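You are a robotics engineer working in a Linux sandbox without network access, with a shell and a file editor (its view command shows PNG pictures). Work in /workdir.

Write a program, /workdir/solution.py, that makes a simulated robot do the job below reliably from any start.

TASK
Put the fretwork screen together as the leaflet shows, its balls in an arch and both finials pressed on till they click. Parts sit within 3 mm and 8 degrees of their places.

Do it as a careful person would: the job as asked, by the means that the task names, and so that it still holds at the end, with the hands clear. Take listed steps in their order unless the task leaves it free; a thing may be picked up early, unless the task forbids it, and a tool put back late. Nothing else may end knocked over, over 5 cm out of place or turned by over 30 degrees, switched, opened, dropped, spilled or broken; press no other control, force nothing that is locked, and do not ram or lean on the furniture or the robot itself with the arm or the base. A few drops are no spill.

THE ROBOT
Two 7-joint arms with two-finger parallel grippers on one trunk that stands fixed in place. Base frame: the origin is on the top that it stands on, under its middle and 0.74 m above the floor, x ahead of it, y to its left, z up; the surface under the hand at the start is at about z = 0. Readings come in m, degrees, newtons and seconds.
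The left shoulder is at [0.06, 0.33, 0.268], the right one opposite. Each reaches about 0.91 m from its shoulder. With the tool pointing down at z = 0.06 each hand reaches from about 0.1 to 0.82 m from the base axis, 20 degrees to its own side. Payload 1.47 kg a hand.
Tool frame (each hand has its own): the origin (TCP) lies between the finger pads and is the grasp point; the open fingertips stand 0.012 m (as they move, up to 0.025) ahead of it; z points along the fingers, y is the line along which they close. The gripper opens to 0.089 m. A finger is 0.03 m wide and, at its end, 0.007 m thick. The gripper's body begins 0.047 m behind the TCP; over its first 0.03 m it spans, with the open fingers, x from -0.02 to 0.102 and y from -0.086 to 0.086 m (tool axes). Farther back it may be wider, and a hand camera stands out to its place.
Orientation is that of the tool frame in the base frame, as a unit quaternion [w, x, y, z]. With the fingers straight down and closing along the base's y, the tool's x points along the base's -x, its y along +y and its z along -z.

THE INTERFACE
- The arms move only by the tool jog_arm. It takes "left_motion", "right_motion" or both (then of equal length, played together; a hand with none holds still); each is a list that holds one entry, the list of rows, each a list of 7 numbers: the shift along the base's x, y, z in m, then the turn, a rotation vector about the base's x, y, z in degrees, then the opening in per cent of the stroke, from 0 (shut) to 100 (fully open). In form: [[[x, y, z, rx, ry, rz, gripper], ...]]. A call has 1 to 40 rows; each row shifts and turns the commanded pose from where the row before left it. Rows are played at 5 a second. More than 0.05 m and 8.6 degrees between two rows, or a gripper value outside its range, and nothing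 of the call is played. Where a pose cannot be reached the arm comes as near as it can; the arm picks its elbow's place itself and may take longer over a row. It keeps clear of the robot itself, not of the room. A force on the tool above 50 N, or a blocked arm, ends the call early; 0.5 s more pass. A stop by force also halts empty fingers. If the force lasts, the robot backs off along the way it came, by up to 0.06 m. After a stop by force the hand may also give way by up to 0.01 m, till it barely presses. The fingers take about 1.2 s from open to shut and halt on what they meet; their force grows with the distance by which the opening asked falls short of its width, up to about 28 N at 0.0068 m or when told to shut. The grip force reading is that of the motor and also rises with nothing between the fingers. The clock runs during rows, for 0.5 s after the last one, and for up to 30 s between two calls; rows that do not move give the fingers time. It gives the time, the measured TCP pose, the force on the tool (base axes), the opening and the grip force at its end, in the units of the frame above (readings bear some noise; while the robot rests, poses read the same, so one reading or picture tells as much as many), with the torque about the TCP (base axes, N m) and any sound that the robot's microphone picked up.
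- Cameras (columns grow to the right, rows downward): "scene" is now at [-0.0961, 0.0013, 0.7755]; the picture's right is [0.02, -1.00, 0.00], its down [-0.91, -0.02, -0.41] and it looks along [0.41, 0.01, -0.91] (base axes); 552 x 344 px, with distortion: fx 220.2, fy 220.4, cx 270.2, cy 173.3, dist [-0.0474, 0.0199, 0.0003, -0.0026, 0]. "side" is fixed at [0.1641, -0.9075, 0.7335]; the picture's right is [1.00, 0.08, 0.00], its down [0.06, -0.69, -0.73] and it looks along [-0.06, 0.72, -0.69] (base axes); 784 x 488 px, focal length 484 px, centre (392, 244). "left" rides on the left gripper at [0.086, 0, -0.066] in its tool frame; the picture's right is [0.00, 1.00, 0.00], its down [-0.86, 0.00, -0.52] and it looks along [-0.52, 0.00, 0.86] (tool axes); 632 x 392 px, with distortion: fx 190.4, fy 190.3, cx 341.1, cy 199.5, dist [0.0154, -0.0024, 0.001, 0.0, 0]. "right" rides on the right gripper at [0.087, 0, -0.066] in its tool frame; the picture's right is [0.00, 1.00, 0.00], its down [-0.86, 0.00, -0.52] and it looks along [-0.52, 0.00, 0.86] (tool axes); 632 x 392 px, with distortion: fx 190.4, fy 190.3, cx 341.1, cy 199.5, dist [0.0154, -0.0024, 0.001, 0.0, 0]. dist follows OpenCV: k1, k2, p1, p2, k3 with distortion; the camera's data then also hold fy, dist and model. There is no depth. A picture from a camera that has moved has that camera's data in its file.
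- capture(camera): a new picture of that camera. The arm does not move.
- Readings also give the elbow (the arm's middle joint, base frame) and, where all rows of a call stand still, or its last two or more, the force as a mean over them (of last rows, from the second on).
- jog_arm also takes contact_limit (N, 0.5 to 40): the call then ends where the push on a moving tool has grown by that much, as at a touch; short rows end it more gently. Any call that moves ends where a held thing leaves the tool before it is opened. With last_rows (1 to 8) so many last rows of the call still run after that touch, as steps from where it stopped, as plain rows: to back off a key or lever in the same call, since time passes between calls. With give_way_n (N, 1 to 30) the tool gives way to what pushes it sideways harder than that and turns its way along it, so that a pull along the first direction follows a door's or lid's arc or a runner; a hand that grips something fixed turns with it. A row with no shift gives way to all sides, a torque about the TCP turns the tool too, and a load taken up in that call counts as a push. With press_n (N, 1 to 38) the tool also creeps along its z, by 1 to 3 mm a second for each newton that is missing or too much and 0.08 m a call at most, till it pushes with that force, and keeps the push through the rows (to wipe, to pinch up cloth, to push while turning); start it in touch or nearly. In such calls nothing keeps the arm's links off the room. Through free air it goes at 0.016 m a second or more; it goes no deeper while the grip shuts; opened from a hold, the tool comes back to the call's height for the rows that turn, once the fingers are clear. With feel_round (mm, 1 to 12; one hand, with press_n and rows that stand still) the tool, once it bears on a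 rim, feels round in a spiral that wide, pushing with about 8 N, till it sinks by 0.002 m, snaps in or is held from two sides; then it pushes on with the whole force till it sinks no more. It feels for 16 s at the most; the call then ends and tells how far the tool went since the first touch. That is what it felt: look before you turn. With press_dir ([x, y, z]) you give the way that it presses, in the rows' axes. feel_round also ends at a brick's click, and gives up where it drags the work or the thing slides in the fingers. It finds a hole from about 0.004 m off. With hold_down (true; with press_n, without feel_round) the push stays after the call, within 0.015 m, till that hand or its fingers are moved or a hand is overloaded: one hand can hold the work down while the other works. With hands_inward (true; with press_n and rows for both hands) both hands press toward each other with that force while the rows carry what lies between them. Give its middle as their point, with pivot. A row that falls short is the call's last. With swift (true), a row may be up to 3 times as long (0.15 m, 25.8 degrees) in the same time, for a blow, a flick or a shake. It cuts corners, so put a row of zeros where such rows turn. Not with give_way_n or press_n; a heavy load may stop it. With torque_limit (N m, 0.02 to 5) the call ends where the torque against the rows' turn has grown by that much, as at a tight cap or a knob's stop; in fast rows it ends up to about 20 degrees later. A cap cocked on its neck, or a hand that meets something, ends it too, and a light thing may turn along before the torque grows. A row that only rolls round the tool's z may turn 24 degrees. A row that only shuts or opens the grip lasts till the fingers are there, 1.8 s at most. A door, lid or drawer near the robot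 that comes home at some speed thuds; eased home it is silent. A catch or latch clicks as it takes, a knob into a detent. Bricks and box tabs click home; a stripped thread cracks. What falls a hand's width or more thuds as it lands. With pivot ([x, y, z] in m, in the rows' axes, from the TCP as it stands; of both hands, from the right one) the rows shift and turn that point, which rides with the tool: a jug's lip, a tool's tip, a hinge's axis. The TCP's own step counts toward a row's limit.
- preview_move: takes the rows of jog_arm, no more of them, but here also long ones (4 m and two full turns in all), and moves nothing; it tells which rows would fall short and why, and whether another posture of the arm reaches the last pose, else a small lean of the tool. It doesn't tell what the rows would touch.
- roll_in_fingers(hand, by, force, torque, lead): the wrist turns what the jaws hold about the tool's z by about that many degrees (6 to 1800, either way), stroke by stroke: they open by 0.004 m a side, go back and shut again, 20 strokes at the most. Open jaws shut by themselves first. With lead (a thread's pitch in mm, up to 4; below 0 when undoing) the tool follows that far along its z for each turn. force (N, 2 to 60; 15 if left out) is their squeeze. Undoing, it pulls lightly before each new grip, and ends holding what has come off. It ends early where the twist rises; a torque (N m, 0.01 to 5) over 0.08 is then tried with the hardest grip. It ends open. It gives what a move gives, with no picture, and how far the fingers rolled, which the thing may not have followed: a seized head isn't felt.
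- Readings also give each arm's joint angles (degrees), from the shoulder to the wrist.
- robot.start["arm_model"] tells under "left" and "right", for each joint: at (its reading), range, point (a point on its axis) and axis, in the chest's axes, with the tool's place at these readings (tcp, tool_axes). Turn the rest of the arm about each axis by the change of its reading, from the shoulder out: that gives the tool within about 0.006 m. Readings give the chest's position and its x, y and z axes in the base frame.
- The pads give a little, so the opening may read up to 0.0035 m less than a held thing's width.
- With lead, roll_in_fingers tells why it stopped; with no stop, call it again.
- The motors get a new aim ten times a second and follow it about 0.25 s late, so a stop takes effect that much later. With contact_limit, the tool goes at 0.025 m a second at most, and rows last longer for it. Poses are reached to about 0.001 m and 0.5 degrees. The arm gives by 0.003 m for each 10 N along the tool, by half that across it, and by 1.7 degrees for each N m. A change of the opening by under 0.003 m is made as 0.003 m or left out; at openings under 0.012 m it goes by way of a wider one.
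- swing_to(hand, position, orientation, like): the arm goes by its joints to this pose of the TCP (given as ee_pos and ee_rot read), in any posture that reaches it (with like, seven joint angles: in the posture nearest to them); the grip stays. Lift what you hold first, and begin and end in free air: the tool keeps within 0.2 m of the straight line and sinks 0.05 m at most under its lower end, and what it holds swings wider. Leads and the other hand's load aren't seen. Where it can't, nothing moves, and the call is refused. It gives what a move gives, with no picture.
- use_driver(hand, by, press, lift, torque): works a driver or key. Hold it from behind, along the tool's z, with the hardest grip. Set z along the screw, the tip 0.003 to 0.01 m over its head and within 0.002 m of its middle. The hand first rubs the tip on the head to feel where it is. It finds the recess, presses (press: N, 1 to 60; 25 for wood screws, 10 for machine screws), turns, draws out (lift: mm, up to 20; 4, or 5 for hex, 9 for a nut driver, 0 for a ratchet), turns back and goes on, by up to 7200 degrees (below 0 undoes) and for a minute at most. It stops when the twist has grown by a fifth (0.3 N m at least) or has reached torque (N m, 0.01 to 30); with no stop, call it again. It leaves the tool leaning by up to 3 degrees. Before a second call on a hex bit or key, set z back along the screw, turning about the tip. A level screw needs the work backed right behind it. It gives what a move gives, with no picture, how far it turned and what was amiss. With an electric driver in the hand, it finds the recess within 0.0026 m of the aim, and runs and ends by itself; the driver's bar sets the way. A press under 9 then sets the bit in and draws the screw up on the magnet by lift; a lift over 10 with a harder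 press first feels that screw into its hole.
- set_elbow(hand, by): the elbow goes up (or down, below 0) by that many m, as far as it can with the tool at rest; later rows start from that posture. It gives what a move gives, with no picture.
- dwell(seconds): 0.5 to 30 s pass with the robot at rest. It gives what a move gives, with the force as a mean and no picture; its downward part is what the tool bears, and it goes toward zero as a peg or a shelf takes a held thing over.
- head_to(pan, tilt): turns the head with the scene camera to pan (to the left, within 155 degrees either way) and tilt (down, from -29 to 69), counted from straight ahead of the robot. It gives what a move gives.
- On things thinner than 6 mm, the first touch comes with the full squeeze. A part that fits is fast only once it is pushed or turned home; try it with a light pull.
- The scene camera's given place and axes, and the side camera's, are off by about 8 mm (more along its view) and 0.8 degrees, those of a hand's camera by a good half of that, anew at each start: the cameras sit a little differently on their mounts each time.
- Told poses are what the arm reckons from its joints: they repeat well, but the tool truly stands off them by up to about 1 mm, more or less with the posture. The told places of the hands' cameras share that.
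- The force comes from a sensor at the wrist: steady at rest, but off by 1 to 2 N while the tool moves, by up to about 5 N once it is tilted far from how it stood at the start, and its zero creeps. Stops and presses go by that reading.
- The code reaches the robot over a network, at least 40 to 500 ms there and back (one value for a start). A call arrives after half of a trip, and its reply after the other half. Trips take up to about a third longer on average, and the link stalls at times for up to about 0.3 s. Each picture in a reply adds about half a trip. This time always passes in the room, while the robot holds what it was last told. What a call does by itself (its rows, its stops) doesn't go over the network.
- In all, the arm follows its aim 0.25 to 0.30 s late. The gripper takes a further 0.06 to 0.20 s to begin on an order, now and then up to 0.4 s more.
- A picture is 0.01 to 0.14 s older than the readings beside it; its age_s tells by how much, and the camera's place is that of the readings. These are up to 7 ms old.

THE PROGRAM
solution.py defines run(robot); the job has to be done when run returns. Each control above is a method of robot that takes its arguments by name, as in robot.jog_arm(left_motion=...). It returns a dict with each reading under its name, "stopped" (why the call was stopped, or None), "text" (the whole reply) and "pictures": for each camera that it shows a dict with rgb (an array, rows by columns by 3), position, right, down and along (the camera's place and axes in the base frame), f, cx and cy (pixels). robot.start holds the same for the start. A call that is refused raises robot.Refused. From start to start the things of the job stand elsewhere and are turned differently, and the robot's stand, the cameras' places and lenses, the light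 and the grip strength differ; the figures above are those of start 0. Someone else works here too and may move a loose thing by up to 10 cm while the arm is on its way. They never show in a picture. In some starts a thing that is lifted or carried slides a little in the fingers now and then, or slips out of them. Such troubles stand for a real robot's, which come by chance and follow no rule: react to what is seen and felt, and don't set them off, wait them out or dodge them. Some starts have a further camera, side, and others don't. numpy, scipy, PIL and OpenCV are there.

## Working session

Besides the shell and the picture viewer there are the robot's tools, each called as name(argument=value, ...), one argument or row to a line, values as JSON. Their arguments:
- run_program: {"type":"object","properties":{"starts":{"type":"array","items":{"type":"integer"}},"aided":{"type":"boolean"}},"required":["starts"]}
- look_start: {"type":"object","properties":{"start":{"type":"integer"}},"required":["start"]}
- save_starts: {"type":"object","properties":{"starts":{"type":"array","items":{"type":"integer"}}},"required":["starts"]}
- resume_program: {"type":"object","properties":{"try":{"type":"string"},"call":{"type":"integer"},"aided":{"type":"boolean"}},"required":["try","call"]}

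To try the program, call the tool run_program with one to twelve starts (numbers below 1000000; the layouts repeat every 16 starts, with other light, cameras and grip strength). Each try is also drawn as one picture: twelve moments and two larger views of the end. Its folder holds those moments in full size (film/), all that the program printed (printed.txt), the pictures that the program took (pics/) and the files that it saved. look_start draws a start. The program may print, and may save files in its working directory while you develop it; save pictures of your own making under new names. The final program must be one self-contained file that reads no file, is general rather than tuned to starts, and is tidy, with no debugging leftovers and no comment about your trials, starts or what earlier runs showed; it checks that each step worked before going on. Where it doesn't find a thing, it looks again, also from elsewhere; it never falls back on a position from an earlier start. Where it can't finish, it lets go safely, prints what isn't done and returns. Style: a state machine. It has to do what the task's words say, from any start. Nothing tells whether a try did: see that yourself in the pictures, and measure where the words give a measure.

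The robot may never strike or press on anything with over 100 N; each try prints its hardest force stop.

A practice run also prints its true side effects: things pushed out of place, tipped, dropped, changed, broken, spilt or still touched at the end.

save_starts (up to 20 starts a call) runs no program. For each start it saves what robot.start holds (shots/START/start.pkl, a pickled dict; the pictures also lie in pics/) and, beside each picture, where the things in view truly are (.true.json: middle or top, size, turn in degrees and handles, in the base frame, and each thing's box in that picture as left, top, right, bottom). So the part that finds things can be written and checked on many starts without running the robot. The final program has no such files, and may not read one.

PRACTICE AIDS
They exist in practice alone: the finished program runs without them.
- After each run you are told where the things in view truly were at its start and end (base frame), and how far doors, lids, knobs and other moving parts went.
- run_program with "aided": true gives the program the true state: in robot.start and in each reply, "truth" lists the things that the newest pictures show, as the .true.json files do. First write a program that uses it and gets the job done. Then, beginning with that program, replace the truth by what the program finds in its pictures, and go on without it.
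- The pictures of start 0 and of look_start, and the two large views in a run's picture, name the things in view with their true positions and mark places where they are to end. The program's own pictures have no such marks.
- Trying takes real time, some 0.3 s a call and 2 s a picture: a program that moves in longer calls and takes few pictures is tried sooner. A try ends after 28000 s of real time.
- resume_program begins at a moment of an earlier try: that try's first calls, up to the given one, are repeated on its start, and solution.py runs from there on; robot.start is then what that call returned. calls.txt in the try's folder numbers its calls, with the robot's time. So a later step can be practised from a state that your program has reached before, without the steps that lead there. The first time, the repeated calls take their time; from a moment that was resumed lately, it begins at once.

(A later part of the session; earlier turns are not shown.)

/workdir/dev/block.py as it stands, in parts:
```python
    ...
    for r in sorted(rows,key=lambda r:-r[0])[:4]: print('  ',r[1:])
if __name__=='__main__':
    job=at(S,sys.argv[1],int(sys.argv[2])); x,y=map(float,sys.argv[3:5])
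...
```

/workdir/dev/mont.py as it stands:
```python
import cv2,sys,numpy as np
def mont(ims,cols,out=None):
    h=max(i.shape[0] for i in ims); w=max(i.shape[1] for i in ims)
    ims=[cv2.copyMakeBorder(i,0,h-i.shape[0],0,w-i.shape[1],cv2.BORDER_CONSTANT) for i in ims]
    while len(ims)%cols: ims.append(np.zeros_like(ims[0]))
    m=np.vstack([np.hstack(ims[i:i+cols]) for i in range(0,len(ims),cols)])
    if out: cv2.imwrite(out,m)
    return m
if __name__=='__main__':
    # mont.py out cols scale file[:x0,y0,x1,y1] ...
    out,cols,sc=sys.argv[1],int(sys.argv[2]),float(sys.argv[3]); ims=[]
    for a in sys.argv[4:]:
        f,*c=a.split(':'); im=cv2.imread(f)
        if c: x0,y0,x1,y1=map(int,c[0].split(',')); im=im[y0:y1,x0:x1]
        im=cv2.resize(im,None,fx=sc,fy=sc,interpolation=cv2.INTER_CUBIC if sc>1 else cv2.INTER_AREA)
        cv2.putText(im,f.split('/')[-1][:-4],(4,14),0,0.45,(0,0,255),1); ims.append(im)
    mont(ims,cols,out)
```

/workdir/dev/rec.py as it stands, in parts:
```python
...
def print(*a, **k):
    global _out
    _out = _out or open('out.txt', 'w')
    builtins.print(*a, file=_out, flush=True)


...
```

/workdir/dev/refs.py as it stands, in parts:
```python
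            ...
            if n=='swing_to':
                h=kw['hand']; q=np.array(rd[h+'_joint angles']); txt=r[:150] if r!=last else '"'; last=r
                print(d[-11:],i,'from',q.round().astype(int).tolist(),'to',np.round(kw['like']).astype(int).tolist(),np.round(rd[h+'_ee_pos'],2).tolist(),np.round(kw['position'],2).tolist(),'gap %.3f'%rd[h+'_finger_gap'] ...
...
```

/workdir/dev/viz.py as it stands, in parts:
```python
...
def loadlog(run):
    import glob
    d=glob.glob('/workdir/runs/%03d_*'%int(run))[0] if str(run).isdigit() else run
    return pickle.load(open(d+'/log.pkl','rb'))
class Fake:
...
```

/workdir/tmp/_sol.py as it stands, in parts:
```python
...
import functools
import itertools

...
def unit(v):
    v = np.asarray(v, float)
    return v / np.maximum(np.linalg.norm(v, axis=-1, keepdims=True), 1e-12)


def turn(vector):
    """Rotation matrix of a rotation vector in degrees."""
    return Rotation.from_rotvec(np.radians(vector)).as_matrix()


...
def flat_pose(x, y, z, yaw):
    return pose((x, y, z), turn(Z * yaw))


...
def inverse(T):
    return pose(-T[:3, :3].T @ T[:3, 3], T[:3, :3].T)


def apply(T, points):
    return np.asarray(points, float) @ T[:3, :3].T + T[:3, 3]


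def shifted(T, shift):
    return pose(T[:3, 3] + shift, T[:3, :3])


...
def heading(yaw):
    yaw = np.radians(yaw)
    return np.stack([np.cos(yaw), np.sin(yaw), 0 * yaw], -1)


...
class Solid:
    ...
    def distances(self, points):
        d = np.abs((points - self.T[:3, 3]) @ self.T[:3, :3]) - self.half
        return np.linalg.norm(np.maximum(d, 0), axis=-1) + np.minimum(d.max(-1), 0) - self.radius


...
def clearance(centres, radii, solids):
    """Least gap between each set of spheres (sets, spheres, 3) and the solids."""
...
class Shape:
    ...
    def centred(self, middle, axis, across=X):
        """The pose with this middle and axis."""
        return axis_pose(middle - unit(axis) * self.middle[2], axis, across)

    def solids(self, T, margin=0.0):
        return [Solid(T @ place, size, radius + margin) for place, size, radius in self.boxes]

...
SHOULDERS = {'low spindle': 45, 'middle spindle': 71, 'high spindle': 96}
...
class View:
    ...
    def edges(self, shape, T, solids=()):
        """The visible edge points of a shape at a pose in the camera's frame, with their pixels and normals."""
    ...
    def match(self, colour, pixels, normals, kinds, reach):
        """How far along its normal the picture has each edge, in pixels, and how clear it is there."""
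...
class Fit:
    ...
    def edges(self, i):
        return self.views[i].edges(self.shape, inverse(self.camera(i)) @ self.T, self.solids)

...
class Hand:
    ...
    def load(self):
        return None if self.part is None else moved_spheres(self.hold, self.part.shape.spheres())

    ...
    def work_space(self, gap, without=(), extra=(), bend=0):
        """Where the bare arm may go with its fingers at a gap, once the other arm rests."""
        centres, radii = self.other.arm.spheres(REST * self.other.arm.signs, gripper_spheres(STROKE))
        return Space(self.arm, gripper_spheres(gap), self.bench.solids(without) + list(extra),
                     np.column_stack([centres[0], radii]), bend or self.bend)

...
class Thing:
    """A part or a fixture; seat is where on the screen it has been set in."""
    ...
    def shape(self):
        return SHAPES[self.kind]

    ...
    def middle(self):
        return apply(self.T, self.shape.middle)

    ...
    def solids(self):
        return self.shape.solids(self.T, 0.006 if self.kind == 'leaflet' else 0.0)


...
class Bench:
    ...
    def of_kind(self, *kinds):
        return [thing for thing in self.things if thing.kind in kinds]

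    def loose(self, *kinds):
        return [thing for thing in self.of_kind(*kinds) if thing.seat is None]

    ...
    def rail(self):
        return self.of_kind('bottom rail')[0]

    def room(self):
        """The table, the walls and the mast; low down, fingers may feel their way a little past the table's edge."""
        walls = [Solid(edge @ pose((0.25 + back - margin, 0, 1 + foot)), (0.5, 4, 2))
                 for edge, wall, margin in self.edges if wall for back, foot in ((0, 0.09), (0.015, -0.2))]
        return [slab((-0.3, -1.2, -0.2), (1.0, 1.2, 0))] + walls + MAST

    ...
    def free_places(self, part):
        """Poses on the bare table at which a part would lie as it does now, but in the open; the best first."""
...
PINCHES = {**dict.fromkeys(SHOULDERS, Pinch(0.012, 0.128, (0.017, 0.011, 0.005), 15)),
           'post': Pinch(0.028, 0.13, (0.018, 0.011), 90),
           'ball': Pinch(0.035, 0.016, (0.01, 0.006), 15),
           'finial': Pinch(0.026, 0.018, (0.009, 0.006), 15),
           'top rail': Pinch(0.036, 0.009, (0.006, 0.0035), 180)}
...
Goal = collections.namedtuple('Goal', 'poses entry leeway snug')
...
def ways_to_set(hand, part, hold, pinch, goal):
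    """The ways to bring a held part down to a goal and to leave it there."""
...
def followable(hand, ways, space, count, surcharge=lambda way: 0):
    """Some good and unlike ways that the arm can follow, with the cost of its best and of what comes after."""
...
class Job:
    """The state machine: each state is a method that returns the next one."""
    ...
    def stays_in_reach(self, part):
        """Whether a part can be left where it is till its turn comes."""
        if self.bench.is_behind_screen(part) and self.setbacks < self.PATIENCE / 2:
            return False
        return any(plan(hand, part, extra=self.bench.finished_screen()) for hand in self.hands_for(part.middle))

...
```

```bash
cd /workdir; sed -n 1,29p src/10_arm.py; sed -n 135,293p src/10_arm.py
```

```text
# ----------------------------------------------------------------------------- the arms

STROKE = 0.0887
PALM = 0.047
UPPER_ARM = np.array([0.0525, 0, 0.293])
FOREARM = np.array([-0.0775, 0, 0.3425])
WRIST = np.array([-0.076, 0, 0.247])
HALF_TURN = np.diag([-1.0, -1.0, 1.0])
LINKS = [   # of the right arm, each in its joint's frame; the left arm is its mirror image
    np.vstack([(0, 0, -0.283, 0.08), beads([(0, 0, -0.25), (0, 0, -0.04)], 0.051, 0.03), beads([(0, -0.012, 0), (0, 0.03, 0)], 0.053)]),
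    np.vstack([beads([(0, 0.086, 0), (0, 0.086, 0.105), (0, 0, 0.105)], 0.052), beads([(0, 0, 0.14), (0, 0, 0.22)], 0.048)]),
    beads([(0, 0, 0.25), (0.0525, -0.03, 0.293), (0.0525, 0.03, 0.293)], 0.05),
    beads([(0, -0.086, 0), (-0.0775, -0.078, 0.085), (-0.0775, 0, 0.085), (-0.0775, 0, 0.17)], 0.047),
    beads([(0, 0, -0.15), (0, -0.05, -0.07), (0, -0.05, 0), (0, 0.03, 0)], 0.042),
    beads([(-0.035, 0.005, 0), (-0.076, 0, 0), (-0.076, 0, 0.085)], 0.043)]
MAST = [rod((0, 0, -0.1), (0, 0, 0.02), 0.056), rod((0, 0, 0), (0, 0, 0.11), 0.036),
        slab((-0.1, -0.028, 0.09), (0.076, 0.028, 0.135)), rod((0, 0, 0.12), (-0.05, 0, 0.72), 0.03),
        Solid(pose((-0.08, 0, 0.8)), radius=0.11)]
COLUMNS = [rod((0.076, y, 0.055), (0.076, y, top), radius)     # that carry the arms, as wide as the controller takes them
           for y in (-0.33, 0.33) for top, radius in ((0.07, 0.068), (0.268, 0.058))]


def finger_reach(gap):
    """How far the fingertips stand ahead of the TCP: they swing on links as they close."""
    return float(np.sqrt(0.055 ** 2 - (0.0355 - (STROKE - gap) / 2) ** 2) - 0.030)




def lazy_route(costs, is_clear, verdicts, tries=60):
    """The cheapest clear way from node 0 to node 1, or None; a leg is checked only where it would be used."""
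    for (i, j), clear in verdicts.items():
        costs[i, j] *= clear
    for _ in range(tries):
        reach, before = dijkstra(costs, indices=0, return_predecessors=True)
        if not np.isfinite(reach[1]):
            break
        way = [1]
        while way[0]:
            way.insert(0, before[way[0]])
        for i, j in zip(way, way[1:]):
            if (i, j) not in verdicts:
                verdicts[i, j] = verdicts[j, i] = is_clear(i, j)
            if not verdicts[i, j]:
                costs[i, j] = costs[j, i] = 0
                break
        else:
            return way
    return None


class Space:
    """Where one arm may go, given its tool's shape, the obstacles and the other arm.

    bend: the side to which the wrist has to stay bent, since a swing with a load cannot take it across."""
    LINK_MARGIN = 0.006
    TRAVEL_MARGIN = 0.012
    WEIGHTS = np.array([1.0, 1.0, 1.0, 1.0, 0.7, 0.7, 0.5])

    def __init__(self, arm, tool, solids, other, bend):
        self.arm, self.tool, self.solids, self.other, self.bend = arm, tool, solids, other, bend
        self.random = np.random.default_rng(0)

    def tool_gaps(self, poses):
        poses = np.asarray(poses)
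        centres = self.tool[:, :3] @ np.swapaxes(poses[:, :3, :3], 1, 2) + poses[:, None, :3, 3]
        return clearance(centres, self.tool[:, 3], self.solids + COLUMNS)

    def gaps(self, postures, with_tool=True):
        """Clearance of each posture; that of the tool from the room may be left out."""
        centres, radii = self.arm.spheres(postures, self.tool)
        moving = slice(len(self.arm.links[0]), len(radii) if with_tool else len(self.arm.link_of))
        grown = radii + self.LINK_MARGIN * (np.arange(len(radii)) < len(self.arm.link_of))
        gaps = np.minimum(clearance(centres[:, moving], grown[moving], self.solids), self.arm.own_gap(centres, radii) - self.LINK_MARGIN)
        if self.bend:
            gaps = np.minimum(gaps, 0.002 * (self.bend * np.atleast_2d(postures)[:, 5] - 22))
        low, high = centres.min((0, 1)) - 0.16, centres.max((0, 1)) + 0.16
        near = self.other[np.all((self.other[:, :3] > low) & (self.other[:, :3] < high), 1)]
        if len(near):
            gaps = np.minimum(gaps, sphere_gap(centres, grown, near[:, :3], near[:, 3]) - self.LINK_MARGIN)
        return gaps

    def effort(self, a, b):
        return np.linalg.norm((a - b) * self.WEIGHTS, axis=-1)

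    def line_gap(self, posture, poses, with_tool=True):
        """Clearance of a jog through the poses; below zero too if a joint would run out."""
        path = self.arm.follow(posture, line_through(poses))[0]
        if not np.all(self.arm.slack(path) > 1):
            return -1.0
        return float(self.gaps(path, with_tool).min())

    def postures_for(self, poses, near):
        """Postures for the first pose from which a jog leads through the others, and their costs."""
        line = line_through(poses[::-1], 0.025, 10)
        ends = self.arm.postures(line[0])
        if len(ends):
            gaps = self.gaps(ends, False)
            ends = ends[gaps > 0]
            ends = ends[np.argsort(self.strain(ends, gaps[gaps > 0]) + self.effort(ends, near))[:60:4]]
        if len(ends):
            paths = self.arm.follow(ends, line)
            paths = paths[np.all(self.arm.slack(paths) > 3, 1)]
            if len(paths):
                flat = paths.reshape(-1, 7)
                gaps = self.gaps(flat, False)
                strain = np.where(gaps > 0, self.strain(flat, gaps), np.inf).reshape(len(paths), -1).max(1)
                costs = strain + self.effort(paths[:, -1], near)
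                return [(costs[i], paths[i, -1]) for i in np.argsort(costs) if np.isfinite(costs[i])]
        return []

    def strain(self, postures, gaps):
        """What speaks against a posture, in degrees of joint travel that it is worth to avoid it."""
        if not len(postures):
            return np.zeros(0)
        return (6000 * np.maximum(0.025 - gaps, 0) + 4 * np.maximum(15 - self.arm.slack(postures), 0)
                + 1500 * self.arm.droop(postures) + 4 * np.maximum(45 - postures[:, 3], 0))

    def tool_is_clear(self, poses, ends):
        """Whether the tool has room at each pose; margins shrink towards the ends of its way."""
        need = [gap - 0.001 + 0.15 * np.linalg.norm(poses[:, :3, 3] - T[:3, 3], axis=1) for T, gap in ends]
        return self.tool_gaps(poses) >= np.minimum(np.min(need, 0), self.TRAVEL_MARGIN)

    def arches(self, here, there):
        """Clear ways for the tool, as poses to pass: straight if it can, then higher and higher."""
        ends = list(zip((here, there), self.tool_gaps([here, there])))
        for lift, bulge in ((None, 0), (0, 0), (0.04, 0), (0.09, 0), (0.15, 0), (0.04, 0.08), (0.15, 0.08), (0.23, 0.04)):
            via = []
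            if lift is not None:
                via = [shifted(T, Z * (max(here[2, 3], there[2, 3]) + lift - T[2, 3])) for T in (here, there)]
                via.insert(1, shifted(between(*via, 0.5), X * bulge))
            if self.tool_is_clear(line_through([here, *via, there], 0.012, 6), ends).all():
                yield via + [there]

    def low_way(self, here, there):
        """A way that takes a load round things rather than high over them, or None."""
        ends = list(zip((here, there), self.tool_gaps([here, there])))
        low, high = sorted((here[2, 3], there[2, 3]))
        nodes = np.array([shifted(T, aside + Z * (height - T[2, 3])) for T in (here, there) for height in (low + 0.03, high, high + 0.09)
                          for aside in (0 * X, *(0.07 * ring(12)), *(0.14 * ring(12)))])
        nodes = np.concatenate([[here, there], nodes[self.tool_is_clear(nodes, ends)]])
        places, rises = nodes[:, :3, 3], nodes[:, 2, 3] - low
        costs = np.linalg.norm(places[:, None] - places, axis=-1) * (1 + 8 * (rises[:, None] + rises)) + 0.05
        way = lazy_route(costs, lambda i, j: self.tool_is_clear(line_through(nodes[[i, j]], 0.012, 6), ends).all(), {}, 400)
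        return way and list(nodes[way[1:]])

    def margins(self, postures, ends):
        """The clearance that postures need on a route; it shrinks towards the route's ends."""
        return np.minimum(np.min([gap - 0.001 + 0.0004 * self.effort(postures, end) for end, gap in ends], 0), self.TRAVEL_MARGIN)

    def swing_is_clear(self, a, b, ends):
        """Whether the joints can go straight from a to b."""
        path = np.linspace(a, b, int(np.abs(b - a).sum() / 5) + 3)
        return all(np.all(self.gaps(postures) >= self.margins(postures, ends)) for postures in (path[2::5], path))

    def retreats(self, posture):
        """Postures on the straight ways of the tool up and back from one."""
        T = self.arm.tool(posture)
        return np.vstack([self.arm.follow(posture, line_through([T, shifted(T, 0.24 * way)], 0.03))[0, 2::2]
                          for way in (Z, -T[:3, 2], unit(Z + X))])

    def route(self, start, goal):
        """Postures to swing through, found on a roadmap that grows as needed."""
        nodes, verdicts = np.array([start, goal], float), {}
        ends = list(zip(nodes, self.gaps(nodes)))
        for spread in (0, 12, 25, 45, 70):
            if spread:
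                more = start + self.random.uniform(0, 1, (80, 1)) * (goal - start) + self.random.normal(0, spread, (80, 7))
                more = more[self.arm.droop(more) == 0]
                more = np.vstack([more, self.retreats(start), self.retreats(goal)]) if spread == 12 else more
                more = more[self.arm.slack(more) > 4]
                nodes = np.vstack([nodes, more[self.gaps(more) > self.margins(more, ends)]]) if len(more) else nodes
            way = lazy_route(self.effort(nodes[:, None], nodes[None]) + 25,
                             lambda i, j: self.swing_is_clear(nodes[i], nodes[j], ends), verdicts)
            if way:
                return [q for i, j in zip(way, way[1:]) for q in self.gentle_steps(nodes[i], nodes[j])]
        return None

    def gentle_steps(self, a, b):
        """Split a swing till the tool stays near the straight line and a load turns little, as the controller demands."""
        track, axes = (frames[:, 6] for frames in self.arm.frames(np.linspace(a, b, 12)))
        stray = np.linalg.norm(track - np.linspace(track[0], track[-1], 12), axis=1).max()
        twist = np.linalg.norm(turn_between(axes[:-1], axes[1:]), axis=1).sum() if self.bend else 0
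        if stray < 0.14 and twist < 120 and track[:, 2].min() > min(track[0, 2], track[-1, 2]) - 0.035:
            return [b]
        return self.gentle_steps(a, (a + b) / 2) + self.gentle_steps((a + b) / 2, b)
```

View /workdir/tmp/o.png

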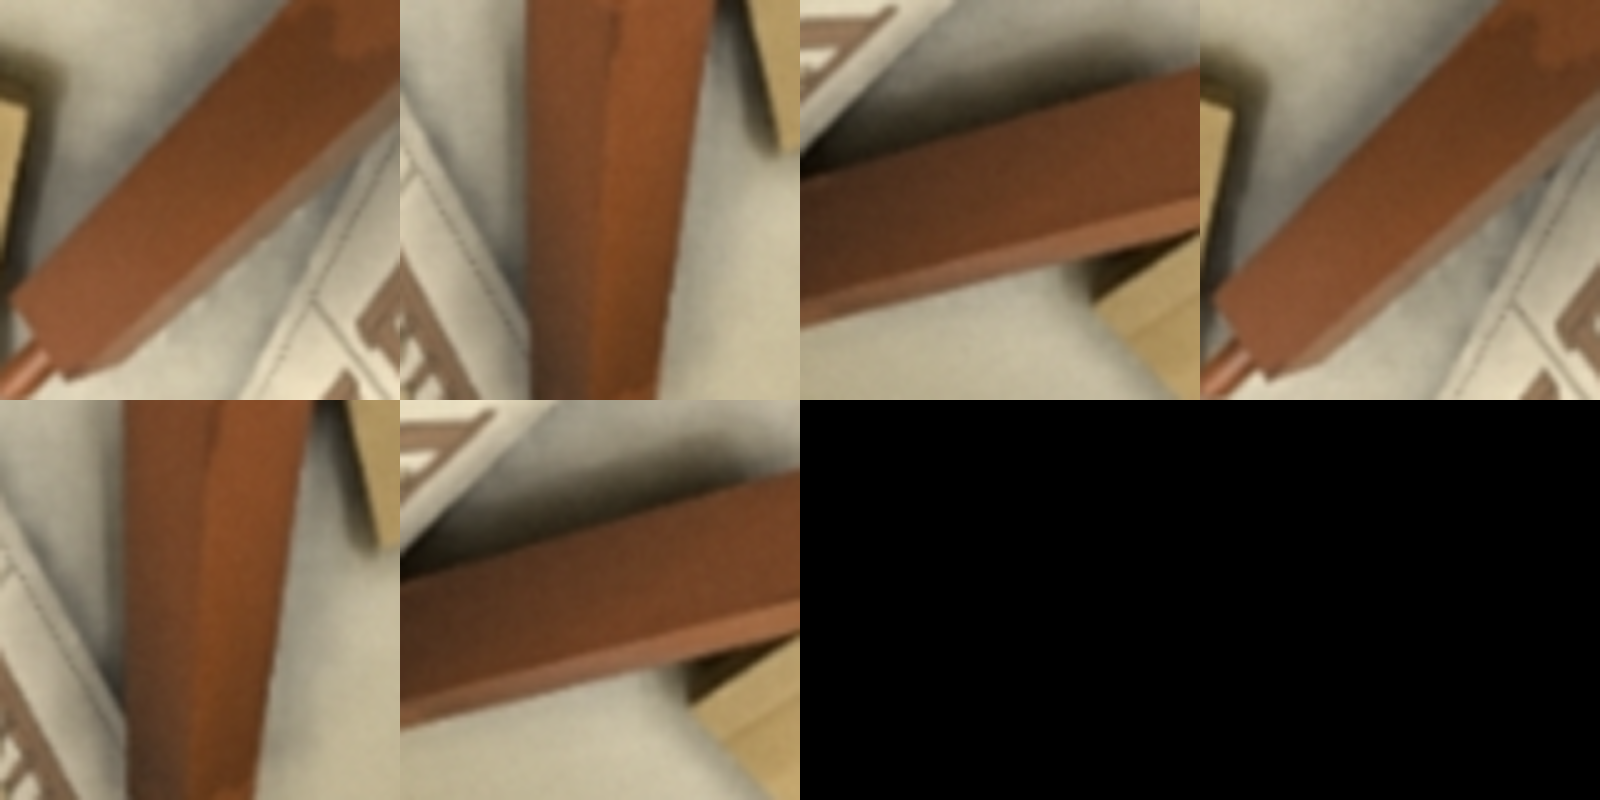

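```bash
cd /workdir/dev; cat > drops.py <<'E'
"""all drops: kind, where the hand was, where the part was found, and the run's outcome"""
import glob,re,sys
for d in sorted(g for p in sys.argv[1:] for g in glob.glob('/workdir/runs/'+p)):
    try: L=open(d+'/out.txt').read().split('\n')
    except: continue
    ok=any('together' in l for l in L); kind=None; out=[]
    for i,l in enumerate(L):
        m=re.match(r'   take (.*) (left|right) lean',l)
        if m: kind=m.group(1)
        if l.startswith('Setback') and ('left the' in l):
            f=[x for x in L[i:i+150] if re.match('   (fallen|small) '+kind,x) and float(x.split()[-1])>.5]
            out.append('%s %s'%(kind,re.sub(r' +',' ',f[0][f[0].index('['):]) if f else '?'))
    print(d[-11:],'ok' if ok else 'FAIL',' | '.join(out)) if out else None
E
python3 drops.py '02[5-9]_*' '03*' | cut -c1-250
```

```text
025_start13 ok ball [ 0.556 -0.0536 0.0167] 64 0.75
/025_start3 FAIL top rail ?
/025_start8 FAIL ball [ 0.1551 -0.1859 0.0162] 2 0.82
028_start12 ok low spindle [ 0.2591 -0.1113 0.0075] 92.3 0.76
028_start13 FAIL top rail ?
029_start13 ok top rail ? | low spindle [ 0.2725 -0.2051 0.0072] 92.1 0.77
029_start16 ok post [ 0.2498 -0.0246 0.0137] 89.7 0.74
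029_start20 ok finial [ 0.3835 -0.2071 0.0122] 96 0.89
029_start25 ok ball [ 0.4011 -0.2977 0.0169] 64 0.87
029_start39 ok top rail ?
031_start57 ok middle spindle [ 0.287 -0.2276 0.0226] 88.3 0.7
032_start60 FAIL post [ 0.3632 -0.2655 0.0132] 90.0 0.56
032_start62 ok ball [ 0.3722 -0.1917 0.0167] 64 0.94
032_start65 FAIL post [ 0.3474 -0.2849 0.0139] 88.3 0.74 | post [ 0.2608 -0.2094 0.0142] 88.5 0.69
```

```bash
cd /workdir/dev; cat > light.py <<'E'
"""light cache of bench states: tmp/light.pkl"""
from data import *
import glob,os
out={}
for d in sorted(glob.glob('/workdir/runs/03*_*')):
    if not os.path.exists(d+'/log.pkl'): continue
    log=loadlog(d); start=dict(Fake(log).start); start['pictures']={k:{a:b for a,b in v.items() if a!='rgb'} for k,v in start['pictures'].items()}
    corr={}; notes=[]; n=0
    for name,kw,r in log[1:]:
        if name!='note': n+=1; continue
        if kw[0]=='correction': corr[kw[1]]=kw[2]
        if kw[0]=='bench': notes.append((n,kw[1],kw[2]))
    out[d.split('/')[-1]]=(start,corr,notes)
pickle.dump(out,open('/workdir/tmp/light.pkl','wb'))
E
python3 light.py; cat > mc.py <<'E'
"""planning-level trial of the recovery from random drops: python3 mc.py SEED0 SEED1 [-v] ; or RUN:CALL"""
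import sys,pickle,time,io,contextlib,os
os.environ['OMP_NUM_THREADS']=os.environ['OPENBLAS_NUM_THREADS']='1'
import numpy as np,build
from scipy.optimize import linprog
S=build.load(); LIGHT=pickle.load(open('/workdir/tmp/light.pkl','rb')); np.set_printoptions(precision=3,suppress=True,linewidth=200)
class R:
    log=[]; Refused=KeyError
    def __init__(s,start): s.start=start
    def note(s,*a): pass
    def preview_move(s,**k): return {'text':''}
def make(run,note):
    start,corr,_=LIGHT[run]; job=S.Job(R(start)); B=job.bench; B.edges=note[2]; B.surveyed=True
    for kind,T,seat in note[1]:
        t=S.Thing(kind,T); B.things.append(t); t.stays_in_reach=kind not in S.UPRIGHTS
        if seat is not None: t.seat=B.seats[seat]; t.seat.part=t; t.seat.home=True
    for h in job.body.hands: h.rail=B.rail.T; h.correction=corr[h.side]; job.body.readings[h.side+'_joint angles']=S.REST*h.arm.signs
    return job
def whole(note): return sum(k[0] in S.PART_KINDS for k in note[1])==15
def settle(B,part,x,y,yaw,rng):
    sh=part.shape; d=S.heading(yaw); flats=[s for t in B.of_kind(*S.FLAT_THINGS) if t is not part and t.seat is None for s in t.solids()]
    tall=[s for t in B.things if t is not part and (t.kind not in S.FLAT_THINGS or t.seat) for s in t.solids()]+B.room()[1:]+S.COLUMNS
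    roll=rng.uniform(0,45) if part.kind=='post' and rng.random()<.15 else 0
    if part.kind in S.SMALL_PARTS: L=np.zeros(1); r=np.array([.0165 if part.kind=='ball' else .0125]); w=r*.7
    elif part.kind=='top rail': L=np.linspace(-.18,.18,37); r=L*0+.009; w=L*0+.018
    else:
        z=np.linspace(0,sh.high[2],45); L=z-sh.middle[2]; k=np.cos(np.radians(roll))+np.sin(np.radians(roll))
        r=np.where(z<.019,.008*k,np.where(z<.144,.014*k,.006)) if part.kind=='post' else np.where((z>.019)&(z<S.SHOULDERS[part.kind]/1e3),.01,.006); w=r
    P=np.array([x,y,0])+L[:,None]*d; g=np.zeros(len(L))
    for s in flats: g=np.where(s.distances(P+S.Z*s.T[2,3])<w*.9,np.maximum(g,s.high[2]),g)
    h,m=linprog([1,0],A_ub=-np.column_stack([np.ones(len(L)),L]),b_ub=-(g+r),bounds=[(0,1),(-.5,.5) if len(L)>1 else (0,0)]).x
    ax=S.unit(d+S.Z*m); mid=np.array([x,y,h])
    if part.kind=='top rail': T=sh.centred(mid,np.cross(ax,S.unit(np.cross(S.Z,ax))),ax)
    elif part.kind=='ball': T=sh.centred(mid,S.Z if rng.random()<.5 else S.turn(d*64)@S.Z)
    else: T=sh.centred(mid,ax,S.turn(ax*roll)@S.Z)
    pts=S.apply(T,sh.edges[::3,:3])
    ok=S.clearance(pts[None],np.zeros(len(pts)),tall)[0]>0 and all(S.apply(S.inverse(e),mid)[0]<-.03 for e,_,_ in B.edges)
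    if part.kind in S.SMALL_PARTS: ok=ok and S.clearance(pts[None],np.zeros(len(pts)),flats)[0]>-.002
    return (T,g.max()) if ok else None
def case(seed):
    rng=np.random.default_rng(seed); run=rng.choice(sorted(k for k in LIGHT if k<'033')); want=['spindle','post','post','ball','finial','top rail','spindle','post'][seed%8]
    notes=[]
    for n in LIGHT[run][2]:
        if whole(n):
            job=make(run,n); empty=[s for s in job.bench.seats if not s.part]
            if empty and want in empty[0].kind: notes.append(n)
    if not notes: return case(seed+8000)
    job=make(run,notes[rng.integers(len(notes))]); B=job.bench; empty=[s for s in B.seats if not s.part]
    parts=B.loose(*{s.kind for s in empty if s.step==empty[0].step}); part=parts[rng.integers(len(parts))]; y0=B.rail.T[1,3]
    while True:
        x,y,yaw=rng.uniform(.08,.5) if rng.random()<.25 else rng.uniform(.21,.42),y0+rng.normal(0,.17),rng.uniform(0,360)
        if want=='top rail': yaw=90+rng.normal(0,20)
        got=settle(B,part,x,y,yaw,rng)
        if got: break
    if rng.random()<.5:   # slides on till something stops it
        d=S.heading(rng.normal(0,60))
        for k in range(1,25):
            more=settle(B,part,x+.003*k*d[0],y+.003*k*d[1],yaw,np.random.default_rng(seed))
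            if not more or more[1]>got[1]: break
            got=more
    part.T=got[0]; part.stays_in_reach=False
    return run,job,part
def play(job,part):
    B=job.bench; story=[]
    def use(hand): job.hand=hand; return hand
    def lose(p,spot): p.stays_in_reach=False; job.part=None; (p in B.things) or B.things.append(p)
    def take(hand,p,ways,bend):
        w=min(ways,key=lambda w:w.cost); hand.part,hand.hold,hand.pinch=p,w.hold,w.pinch; B.things.remove(p)
        job.body.readings[hand.side+'_joint angles']=S.REST*hand.arm.signs*[1,1,1,1,1,bend,1]
        story.append('take %s%s'%(p.kind,'' if w.pinch==S.PINCHES[p.kind] else '(%.0f@%.0f)'%(w.pinch.width*1e3,w.pinch.height*1e3)))
    def set_down(hand,goal,locate=None):
        p=hand.part; ways=S.followable(hand,S.ways_to_set(hand,p,hand.hold,hand.pinch,goal),hand.work_space(hand.pinch.width),3)[0]
        w=min(ways,key=lambda w:w.cost) if ways else None; old=p.middle
        if w: p.T=w.line[1]@w.hold; p.T[2,3]=goal.poses[0][2,3]
        if not locate and p.kind=='post' and p.tilt>20: p.T=p.shape.centred(p.middle*[1,1,0]+.014*S.Z,p.T[:3,2]*[1,1,0],S.Z)
        hand.part=None; B.things.append(p); story.append('seat' if locate else 'aside %.0f'%(1e3*np.linalg.norm(p.middle-old)))
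    def shove(hand,p,ways):
        w=min(ways,key=lambda w:w.cost); story.append('shove %s %s'%(p.kind,(1e3*(w.hold-p.T)[:2,3]).round())); p.T=w.hold; hand.failures.append(w.line[1])
    S.take,S.set_down,S.shove=take,set_down,shove; job.use,job.lose=use,lose; job.check=job.choose
    state=job.choose; last=None
    while part.seat is None:
        try:
            with contextlib.redirect_stdout(io.StringIO()): state=state()
        except S.Setback as e:
            story.append('NO'); job.setbacks+=1; state=job.choose
            if story[-3:]==['NO']*3: return False,story
        if state==job.finish or job.setbacks>8: return False,story
    return True,story
def draw(job,name,part):
    import cv2
    im=np.full((650,1000,3),255,np.uint8); y0=job.bench.rail.T[1,3]; px=lambda p:np.column_stack([500-(p[:,1]-y0)*1e3,640-p[:,0]*1e3]).astype(np.int32)
    for t in job.bench.things:
        for s in t.solids():
            c=S.apply(s.T,np.array(list(__import__('itertools').product((-1,1),repeat=3)))*s.half)
            if t.kind=='leaflet': c=S.apply(t.T,t.shape.edges[:,:3])
            pts=np.vstack([c+s.radius*S.heading(a) for a in range(0,360,30)]) if t.kind!='leaflet' else c
            cv2.polylines(im,[cv2.convexHull(px(pts))],True,(0,0,255) if t is part else (0,0,0),1)
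    for y in(-.33,.33): cv2.circle(im,tuple(px(np.array([[.076,y]]))[0]),68,(200,0,0))
    cv2.putText(im,name,(5,25),0,.8,(0,0,0),2); return im
def get(a):
    if ':' not in a: return case(int(a))
    run,call=a.split(':'); job=make(run,[n for n in LIGHT[run][2] if whole(n) and n[0]<=int(call)][-1])
    return run,job,[p for p in job.bench.loose(*S.UPRIGHTS) if not p.stands_in_hole][0]
if __name__=='__main__':
    A=sys.argv[1:]; A=[str(i) for i in range(*map(int,A[1:]))] if A[0]=='r' else A
    for a in A:
        run,job,part=get(a); t=time.time(); at=(part.middle-job.bench.rail.T[:3,3]*[0,1,0]).round(3); ax=part.T[:3,2].round(2)
        ok,story=play(job,part); print(a,'ok' if ok else 'FAIL',run[-2:],part.kind,at,ax,'%.0fs'%(time.time()-t),', '.join(story),flush=True)
E
timeout 500 python3 mc.py 032_start60:250 032_start65:470 0 1 2 3 4 5
```

```text
032_start60:250 FAIL 60 post [ 0.363 -0.115  0.013] [ 0.07 -1.    0.  ] 5s take top rail, aside 14, take top rail, aside 0, take top rail, aside 0, take top rail, aside 0, take top rail, aside 0, take top rail, aside 0, take top rail, aside 0, take top rail, aside 0, take top rail, aside 0
032_start65:470 FAIL 65 post [ 0.348 -0.236  0.017] [-0.4  -0.92  0.01] 5s NO, NO, NO
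0 ok 64 low spindle [ 0.299 -0.022  0.023] [0.69 0.69 0.21] 1s take low spindle, seat
1 ok 53 post [0.296 0.062 0.032] [ 0.98  0.17 -0.02] 0s take post, seat
2 ok 63 post [0.247 0.311 0.014] [-0.13 -0.99  0.  ] 1s take post(28@130), seat
3 ok 63 ball [ 0.377 -0.134  0.016] [0. 0. 1.] 2s take ball, seat
4 ok 51 finial [0.383 0.064 0.013] [0.51 0.86 0.  ] 0s take finial, seat
5 ok 44 top rail [0.293 0.153 0.009] [0. 0. 1.] 0s take top rail, seat
```

```bash
cd /workdir/dev; cat > mcrun.sh <<'E'
#!/bin/bash
# mcrun.sh NAME N0 N1
m=$(( ($2+$3)/2 )); cd /workdir/dev
python3 mc.py r $2 $m > ../tmp/mc_a.txt 2>&1 & python3 mc.py r $m $3 > ../tmp/mc_b.txt 2>&1; wait
cat ../tmp/mc_a.txt ../tmp/mc_b.txt > ../tmp/mc_$1.txt
for k in spindle post ball finial "top rail"; do echo "$k: $(grep -E "^[0-9]+ FAIL .. [a-z ]*$k \[" ../tmp/mc_$1.txt | wc -l) of $(grep -E "^[0-9]+ (ok|FAIL) .. [a-z ]*$k \[" ../tmp/mc_$1.txt | wc -l)"; done
grep -E "FAIL|Error" ../tmp/mc_$1.txt | cut -c1-170
E
chmod +x mcrun.sh; time ./mcrun.sh base 0 480
```

```text
spindle: 4 of 120
post: 9 of 180
ball: 3 of 60
finial: 2 of 60
top rail: 2 of 60
16 FAIL 55 middle spindle [0.412 0.072 0.01 ] [ 0.32 -0.95 -0.04] 34s take low spindle, seat, take low spindle, seat, take middle spindle, seat, take middle spindle(19@33
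84 FAIL 68 finial [0.098 0.176 0.013] [-0.67  0.74  0.  ] 11s shove finial [ 13. -15.], shove finial [19. -6.], NO, NO, NO
118 FAIL 51 middle spindle [ 0.281 -0.347  0.021] [-0.98 -0.19 -0.04] 75s take middle spindle(19@33), aside 0, take middle spindle(19@33), aside 0, take middle spindle(19
147 FAIL 41 ball [ 0.399 -0.058  0.016] [ 0.45 -0.78  0.44] 4s take ball(35@16), aside 0, take ball(35@16), aside 0, take ball(35@16), aside 0, take ball(35@16), aside 0,
159 FAIL 65 post [0.372 0.026 0.014] [ 0.76 -0.65  0.  ] 21s take post, aside 23, take post, aside 0, take post, aside 0, take post, aside 0, take post, aside 0, take pos
186 FAIL 40 post [ 0.317 -0.331  0.026] [ 0.73 -0.68  0.  ] 9s take post, aside 12, take ball, aside 348, shove post [-6. 19.], shove post [20. 88.], take post, aside 0, 
223 FAIL 50 post [0.346 0.189 0.02 ] [ 0.18 -0.98  0.  ] 7s take top rail, aside 262, shove post [20.  4.], NO, NO, NO
233 FAIL 43 post [ 0.277 -0.116  0.019] [-0.12 -0.99  0.  ] 10s take top rail, aside 226, take ball, aside 197, shove post [12. 16.], NO, NO, NO
242 FAIL 60 post [0.236 0.077 0.03 ] [-0.38  0.9   0.23] 17s take post(28@40), aside 227, take post, aside 20, take post, aside 0, take post, aside 0, take post, aside 0,
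267 FAIL 56 ball [0.215 0.07  0.043] [-0.89 -0.08  0.44] 4s take ball, aside 0, take ball, aside 0, take ball, aside 0, take ball, aside 0, take ball, aside 0, take ball,
268 FAIL 48 finial [0.131 0.032 0.013] [0.99 0.13 0.  ] 6s NO, NO, NO
301 FAIL 47 top rail [ 0.237 -0.18   0.019] [0.03 0.05 1.  ] 3s take finial, aside 0, take finial, aside 0, take finial, aside 0, take finial, aside 0, take finial, aside
307 FAIL 68 ball [0.267 0.159 0.017] [-0.5   0.75  0.44] 150s take ball, seat, take ball, aside 0, take ball, aside 0, take ball, aside 0, take ball, aside 0, take ball, 
327 FAIL 51 post [ 0.326 -0.021  0.02 ] [ 0.15 -0.99  0.  ] 8s take top rail, aside 44, shove post [-20.  -3.], NO, NO, NO
352 FAIL 48 low spindle [ 0.347 -0.183  0.009] [ 0.4   0.91 -0.04] 25s take low spindle(19@33), aside 0, take low spindle(19@33), aside 0, take low spindle(19@33), aside 
377 FAIL 62 post [ 0.167 -0.103  0.04 ] [-0.9  -0.43  0.  ] 10s take post, aside 26, shove post [18.  9.], take top rail, aside 26, NO, NO, NO
408 FAIL 50 middle spindle [0.089 0.223 0.01 ] [-0.34 -0.94 -0.04] 27s take middle spindle(19@33), aside 0, take middle spindle(19@33), aside 0, take middle spindle(19@33
417 FAIL 45 post [0.38  0.055 0.02 ] [-0.74 -0.67  0.  ] 7s shove post [-13.  15.], NO, NO, NO
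431 FAIL 61 post [0.33  0.108 0.02 ] [ 0.91 -0.42  0.  ] 6s shove post [ 8. 18.], NO, NO, NO
453 FAIL 68 top rail [ 0.261 -0.101  0.021] [ 0. -0.  1.] 4s take finial(40@20), aside 0, take finial(40@20), aside 0, take finial(40@20), aside 0, take finial(40@20), as
real	9m34.222s
user	18m9.101s
sys	0m1.800s
```

```bash
cd /workdir/dev; cat > mcshow.py <<'E'
from mc import *
import cv2
from mont import mont
ims=[]
for a in sys.argv[1:]:
    run,job,part=get(a); ims.append(cv2.resize(draw(job,a,part),None,fx=.5,fy=.5,interpolation=cv2.INTER_AREA))
cv2.imwrite('/workdir/tmp/o.png',mont(ims,3))
E
python3 mcshow.py 16 84 118 147 159 186 242 267 268 301 307 352 377 408 453; grep -E "^(16|118|186|242|307|377) " ../tmp/mc_base.txt | cut -c1-420
```

```text
16 FAIL 55 middle spindle [0.412 0.072 0.01 ] [ 0.32 -0.95 -0.04] 34s take low spindle, seat, take low spindle, seat, take middle spindle, seat, take middle spindle(19@33), aside 0, take middle spindle(19@33), aside 0, take middle spindle(19@33), aside 0, take middle spindle(19@33), aside 0, take middle spindle(19@33), aside 0, take middle spindle(19@33), aside 0, take middle spindle(19@33), aside 0, take middle spin
118 FAIL 51 middle spindle [ 0.281 -0.347  0.021] [-0.98 -0.19 -0.04] 75s take middle spindle(19@33), aside 0, take middle spindle(19@33), aside 0, take middle spindle(19@33), aside 0, take middle spindle(19@33), aside 0, take middle spindle(19@33), aside 0, take middle spindle(19@33), aside 0, take middle spindle(19@33), aside 0, take middle spindle(19@33), aside 0, take middle spindle(19@33), aside 0
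186 FAIL 40 post [ 0.317 -0.331  0.026] [ 0.73 -0.68  0.  ] 9s take post, aside 12, take ball, aside 348, shove post [-6. 19.], shove post [20. 88.], take post, aside 0, take post, aside 0, take post, aside 0, take post, aside 0, take post, aside 0
242 FAIL 60 post [0.236 0.077 0.03 ] [-0.38  0.9   0.23] 17s take post(28@40), aside 227, take post, aside 20, take post, aside 0, take post, aside 0, take post, aside 0, take post, aside 0, take post, aside 0, take post, aside 0, take post, aside 0
307 FAIL 68 ball [0.267 0.159 0.017] [-0.5   0.75  0.44] 150s take ball, seat, take ball, aside 0, take ball, aside 0, take ball, aside 0, take ball, aside 0, take ball, aside 0, take ball, aside 0, take ball, aside 0, take ball, aside 0, take ball, aside 0
377 FAIL 62 post [ 0.167 -0.103  0.04 ] [-0.9  -0.43  0.  ] 10s take post, aside 26, shove post [18.  9.], take top rail, aside 26, NO, NO, NO
```

View /workdir/tmp/o.png

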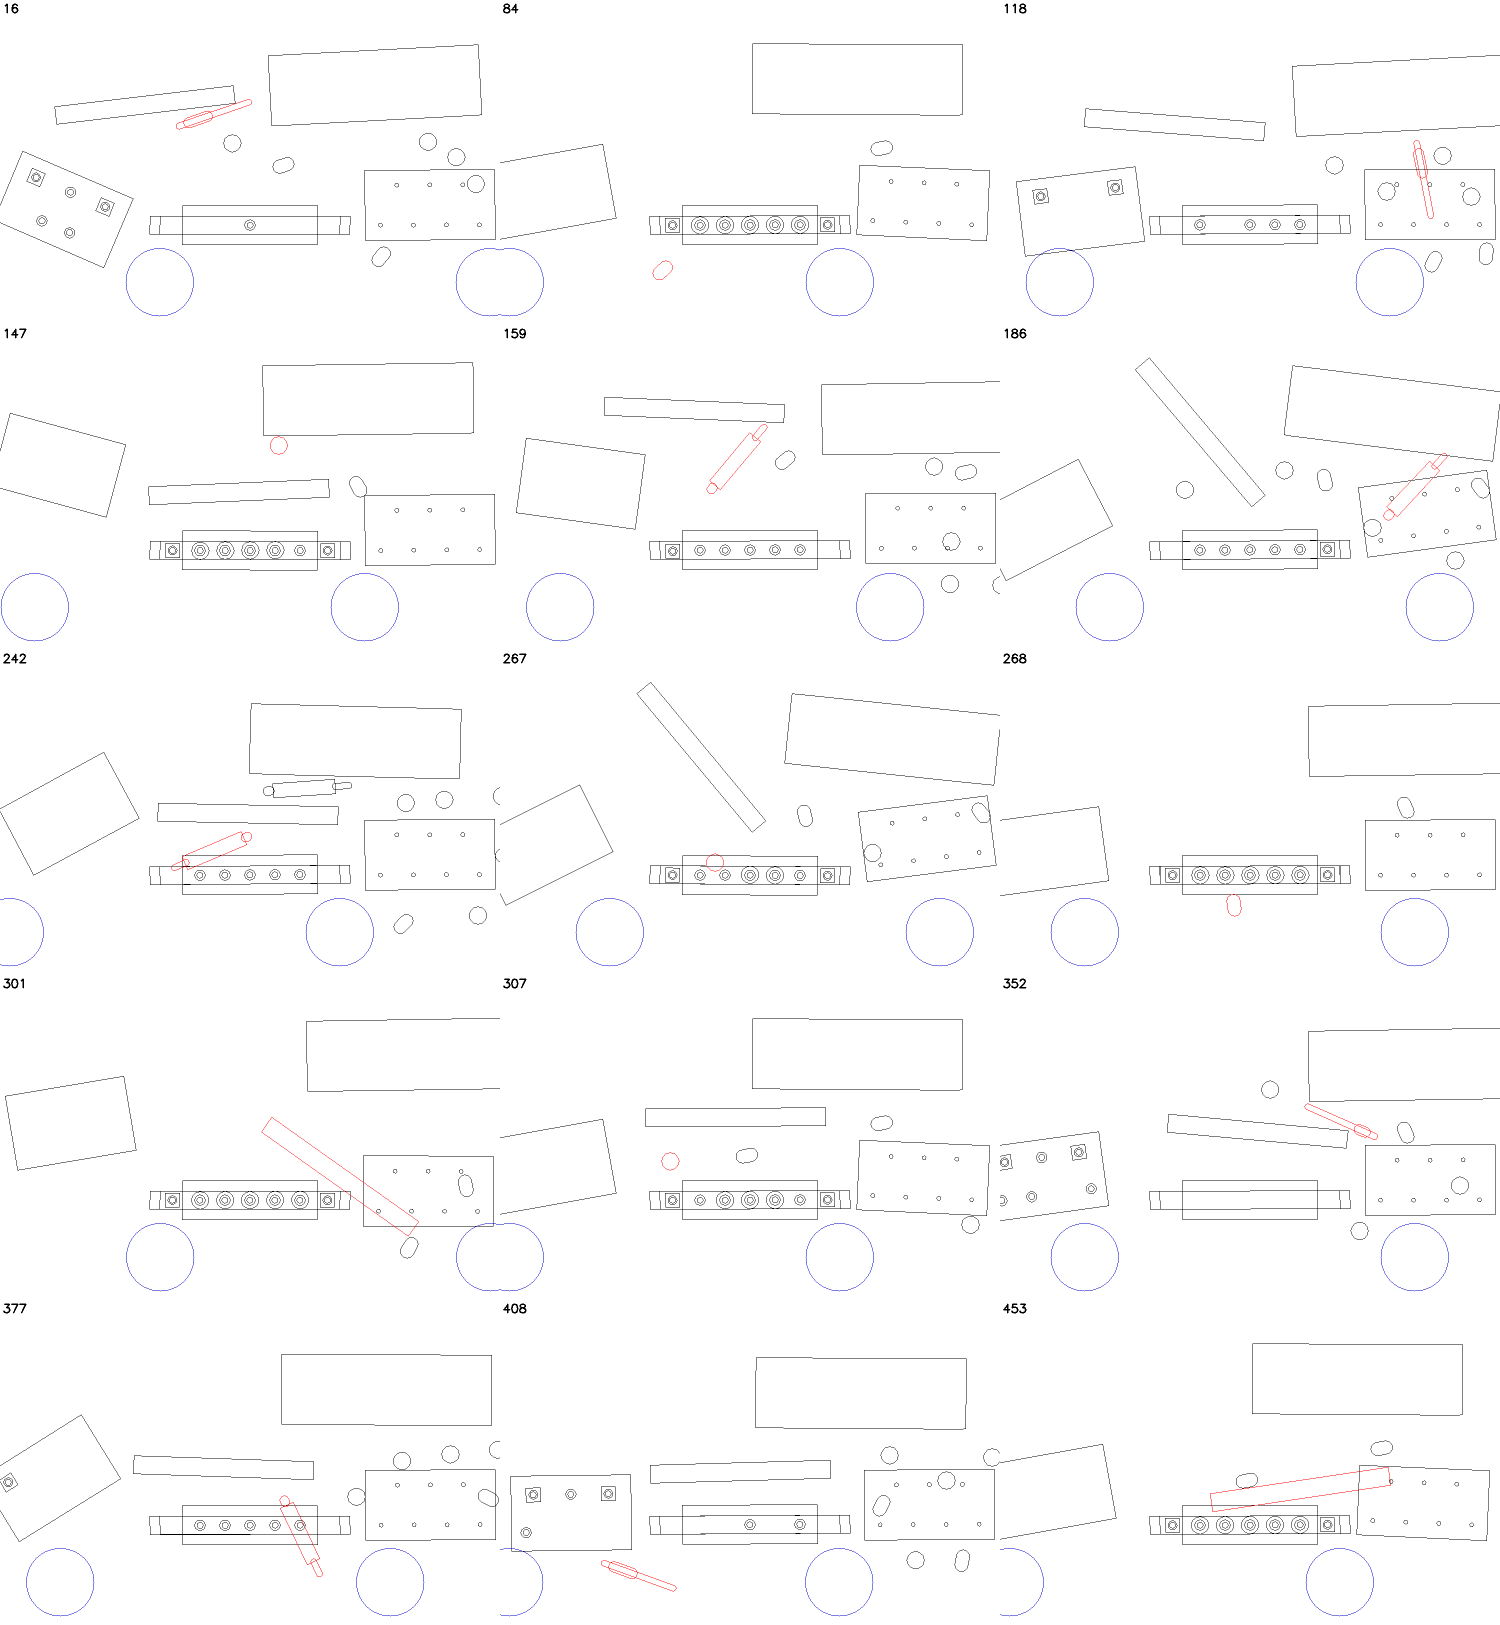

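```bash
cd /workdir/dev; cat > /tmp/m1.py <<'E'
import sys; sys.path.insert(0,'/workdir/dev')
from mc import *
class Done(Exception): pass
def dbg(self):
    hand,part=self.hand,self.part; space=hand.work_space(hand.pinch.width); out=[]
    for T in self.bench.free_places(part):
        middle=S.apply(T,part.shape.middle)*[1,1,0]
        spins=range(0,360,180 if part.kind in (*S.UPRIGHTS,'top rail') else 30)
        option=S.Goal([S.flat_pose(*middle,yaw)@S.shifted(T,-middle) for yaw in spins],0,0.009,False)
        w=S.ways_to_set(hand,part,hand.hold,hand.pinch,option)
        out.append('%s w%d f%d r%d'%(middle[:2],len(w),len(S.followable(hand,w,space,3)[0]),self.stays_in_reach(S.Thing(part.kind,T))))
    print(part.kind,hand.side,hand.pinch[:2],part.middle,' | '.join(out),file=sys.stderr); raise Done
S.Job.put_aside=dbg
for a in sys.argv[1:]:
    run,job,part=get(a); print(a,end=' ',file=sys.stderr)
    try: play(job,part)
    except Done: pass
E
python3 /tmp/m1.py 16 118 147 159 352 & python3 /tmp/m1.py 408 301 453 307 267 2>/tmp/b.txt; wait; cat /tmp/b.txt
```

```text
408 middle spindle left (0.019, np.float64(0.033)) [0.089 0.072 0.01 ] [0.37 0.16] w2 f2 r0 | [0.39 0.12] w2 f2 r0 | [0.39 0.08] w2 f2 r0 | [0.37 0.2 ] w2 f2 r0 | [0.39 0.04] w2 f2 r0 | [0.37 0.24] w2 f2 r0
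301 finial right (0.026, 0.018) [ 0.093 -0.168  0.012] [ 0.33 -0.04] w0 f0 r1 | [ 0.33 -0.38] w0 f0 r1 | [ 0.33 -0.18] w0 f0 r1 | [ 0.33 -0.14] w0 f0 r1 | [ 0.33 -0.22] w0 f0 r1 | [ 0.33 -0.1 ] w0 f0 r1
453 finial right (0.04, 0.02) [ 0.279 -0.145  0.011] [ 0.33 -0.14] w0 f0 r1 | [ 0.33 -0.1 ] w0 f0 r1 | [ 0.33 -0.18] w0 f0 r1 | [ 0.33 -0.06] w0 f0 r1 | [ 0.37 -0.08] w0 f0 r1 | [ 0.31 -0.02] w0 f0 r1
307 ball left (0.035, 0.016) [0.267 0.009 0.017] [0.45 0.  ] w0 f0 r1 | [0.45 0.04] w0 f0 r1 | [0.43 0.1 ] w0 f0 r1 | [ 0.45 -0.04] w0 f0 r1 | [ 0.45 -0.08] w0 f0 r1 | [0.43 0.14] w0 f0 r1
267 ball left (0.035, 0.016) [0.215 0.12  0.043] [0.31 0.16] w0 f0 r1 | [0.31 0.2 ] w0 f0 r1 | [0.31 0.24] w0 f0 r1 | [0.35 0.2 ] w0 f0 r1 | [0.35 0.24] w0 f0 r1 | [0.31 0.28] w0 f0 r116 middle spindle left (0.019, np.float64(0.033)) [0.412 0.222 0.01 ] [0.35 0.32] w2 f2 r0 | [0.35 0.36] w2 f2 r0 | [0.51 0.44] w2 f1 r0 | [0.51 0.4 ] w2 f1 r0 | [0.39 0.22] w1 f0 r0 | [0.51 0.36] w2 f1 r0
118 middle spindle right (0.019, np.float64(0.033)) [ 0.281 -0.398  0.021] [ 0.51 -0.08] w0 f0 r0 | [ 0.43 -0.1 ] w0 f0 r0 | [ 0.47 -0.1 ] w0 f0 r0 | [ 0.33 -0.12] w0 f0 r0
147 ball right (0.035, 0.016) [ 0.399 -0.158  0.016] [ 0.39 -0.06] w0 f0 r1 | [ 0.43 -0.04] w0 f0 r1 | [ 0.47 -0.04] w0 f0 r1 | [ 0.39 -0.02] w0 f0 r1 | [0.43 0.  ] w0 f0 r1 | [0.47 0.  ] w0 f0 r1
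159 post right (0.028, 0.13) [ 0.372 -0.024  0.014] [ 0.35 -0.02] w2 f2 r1 | [0.35 0.02] w2 f2 r1 | [0.35 0.06] w2 f1 r1 | [0.33 0.1 ] w2 f1 r1 | [0.49 0.3 ] w2 f0 r1 | [0.31 0.06] w2 f1 r1
352 low spindle right (0.019, np.float64(0.033)) [ 0.347 -0.183  0.009] [0.45 0.1 ] w2 f2 r0 | [0.49 0.08] w2 f2 r0 | [0.49 0.12] w2 f2 r0 | [0.45 0.14] w2 f2 r0 | [0.49 0.16] w2 f2 r0 | [0.45 0.18] w2 f2 r0
```

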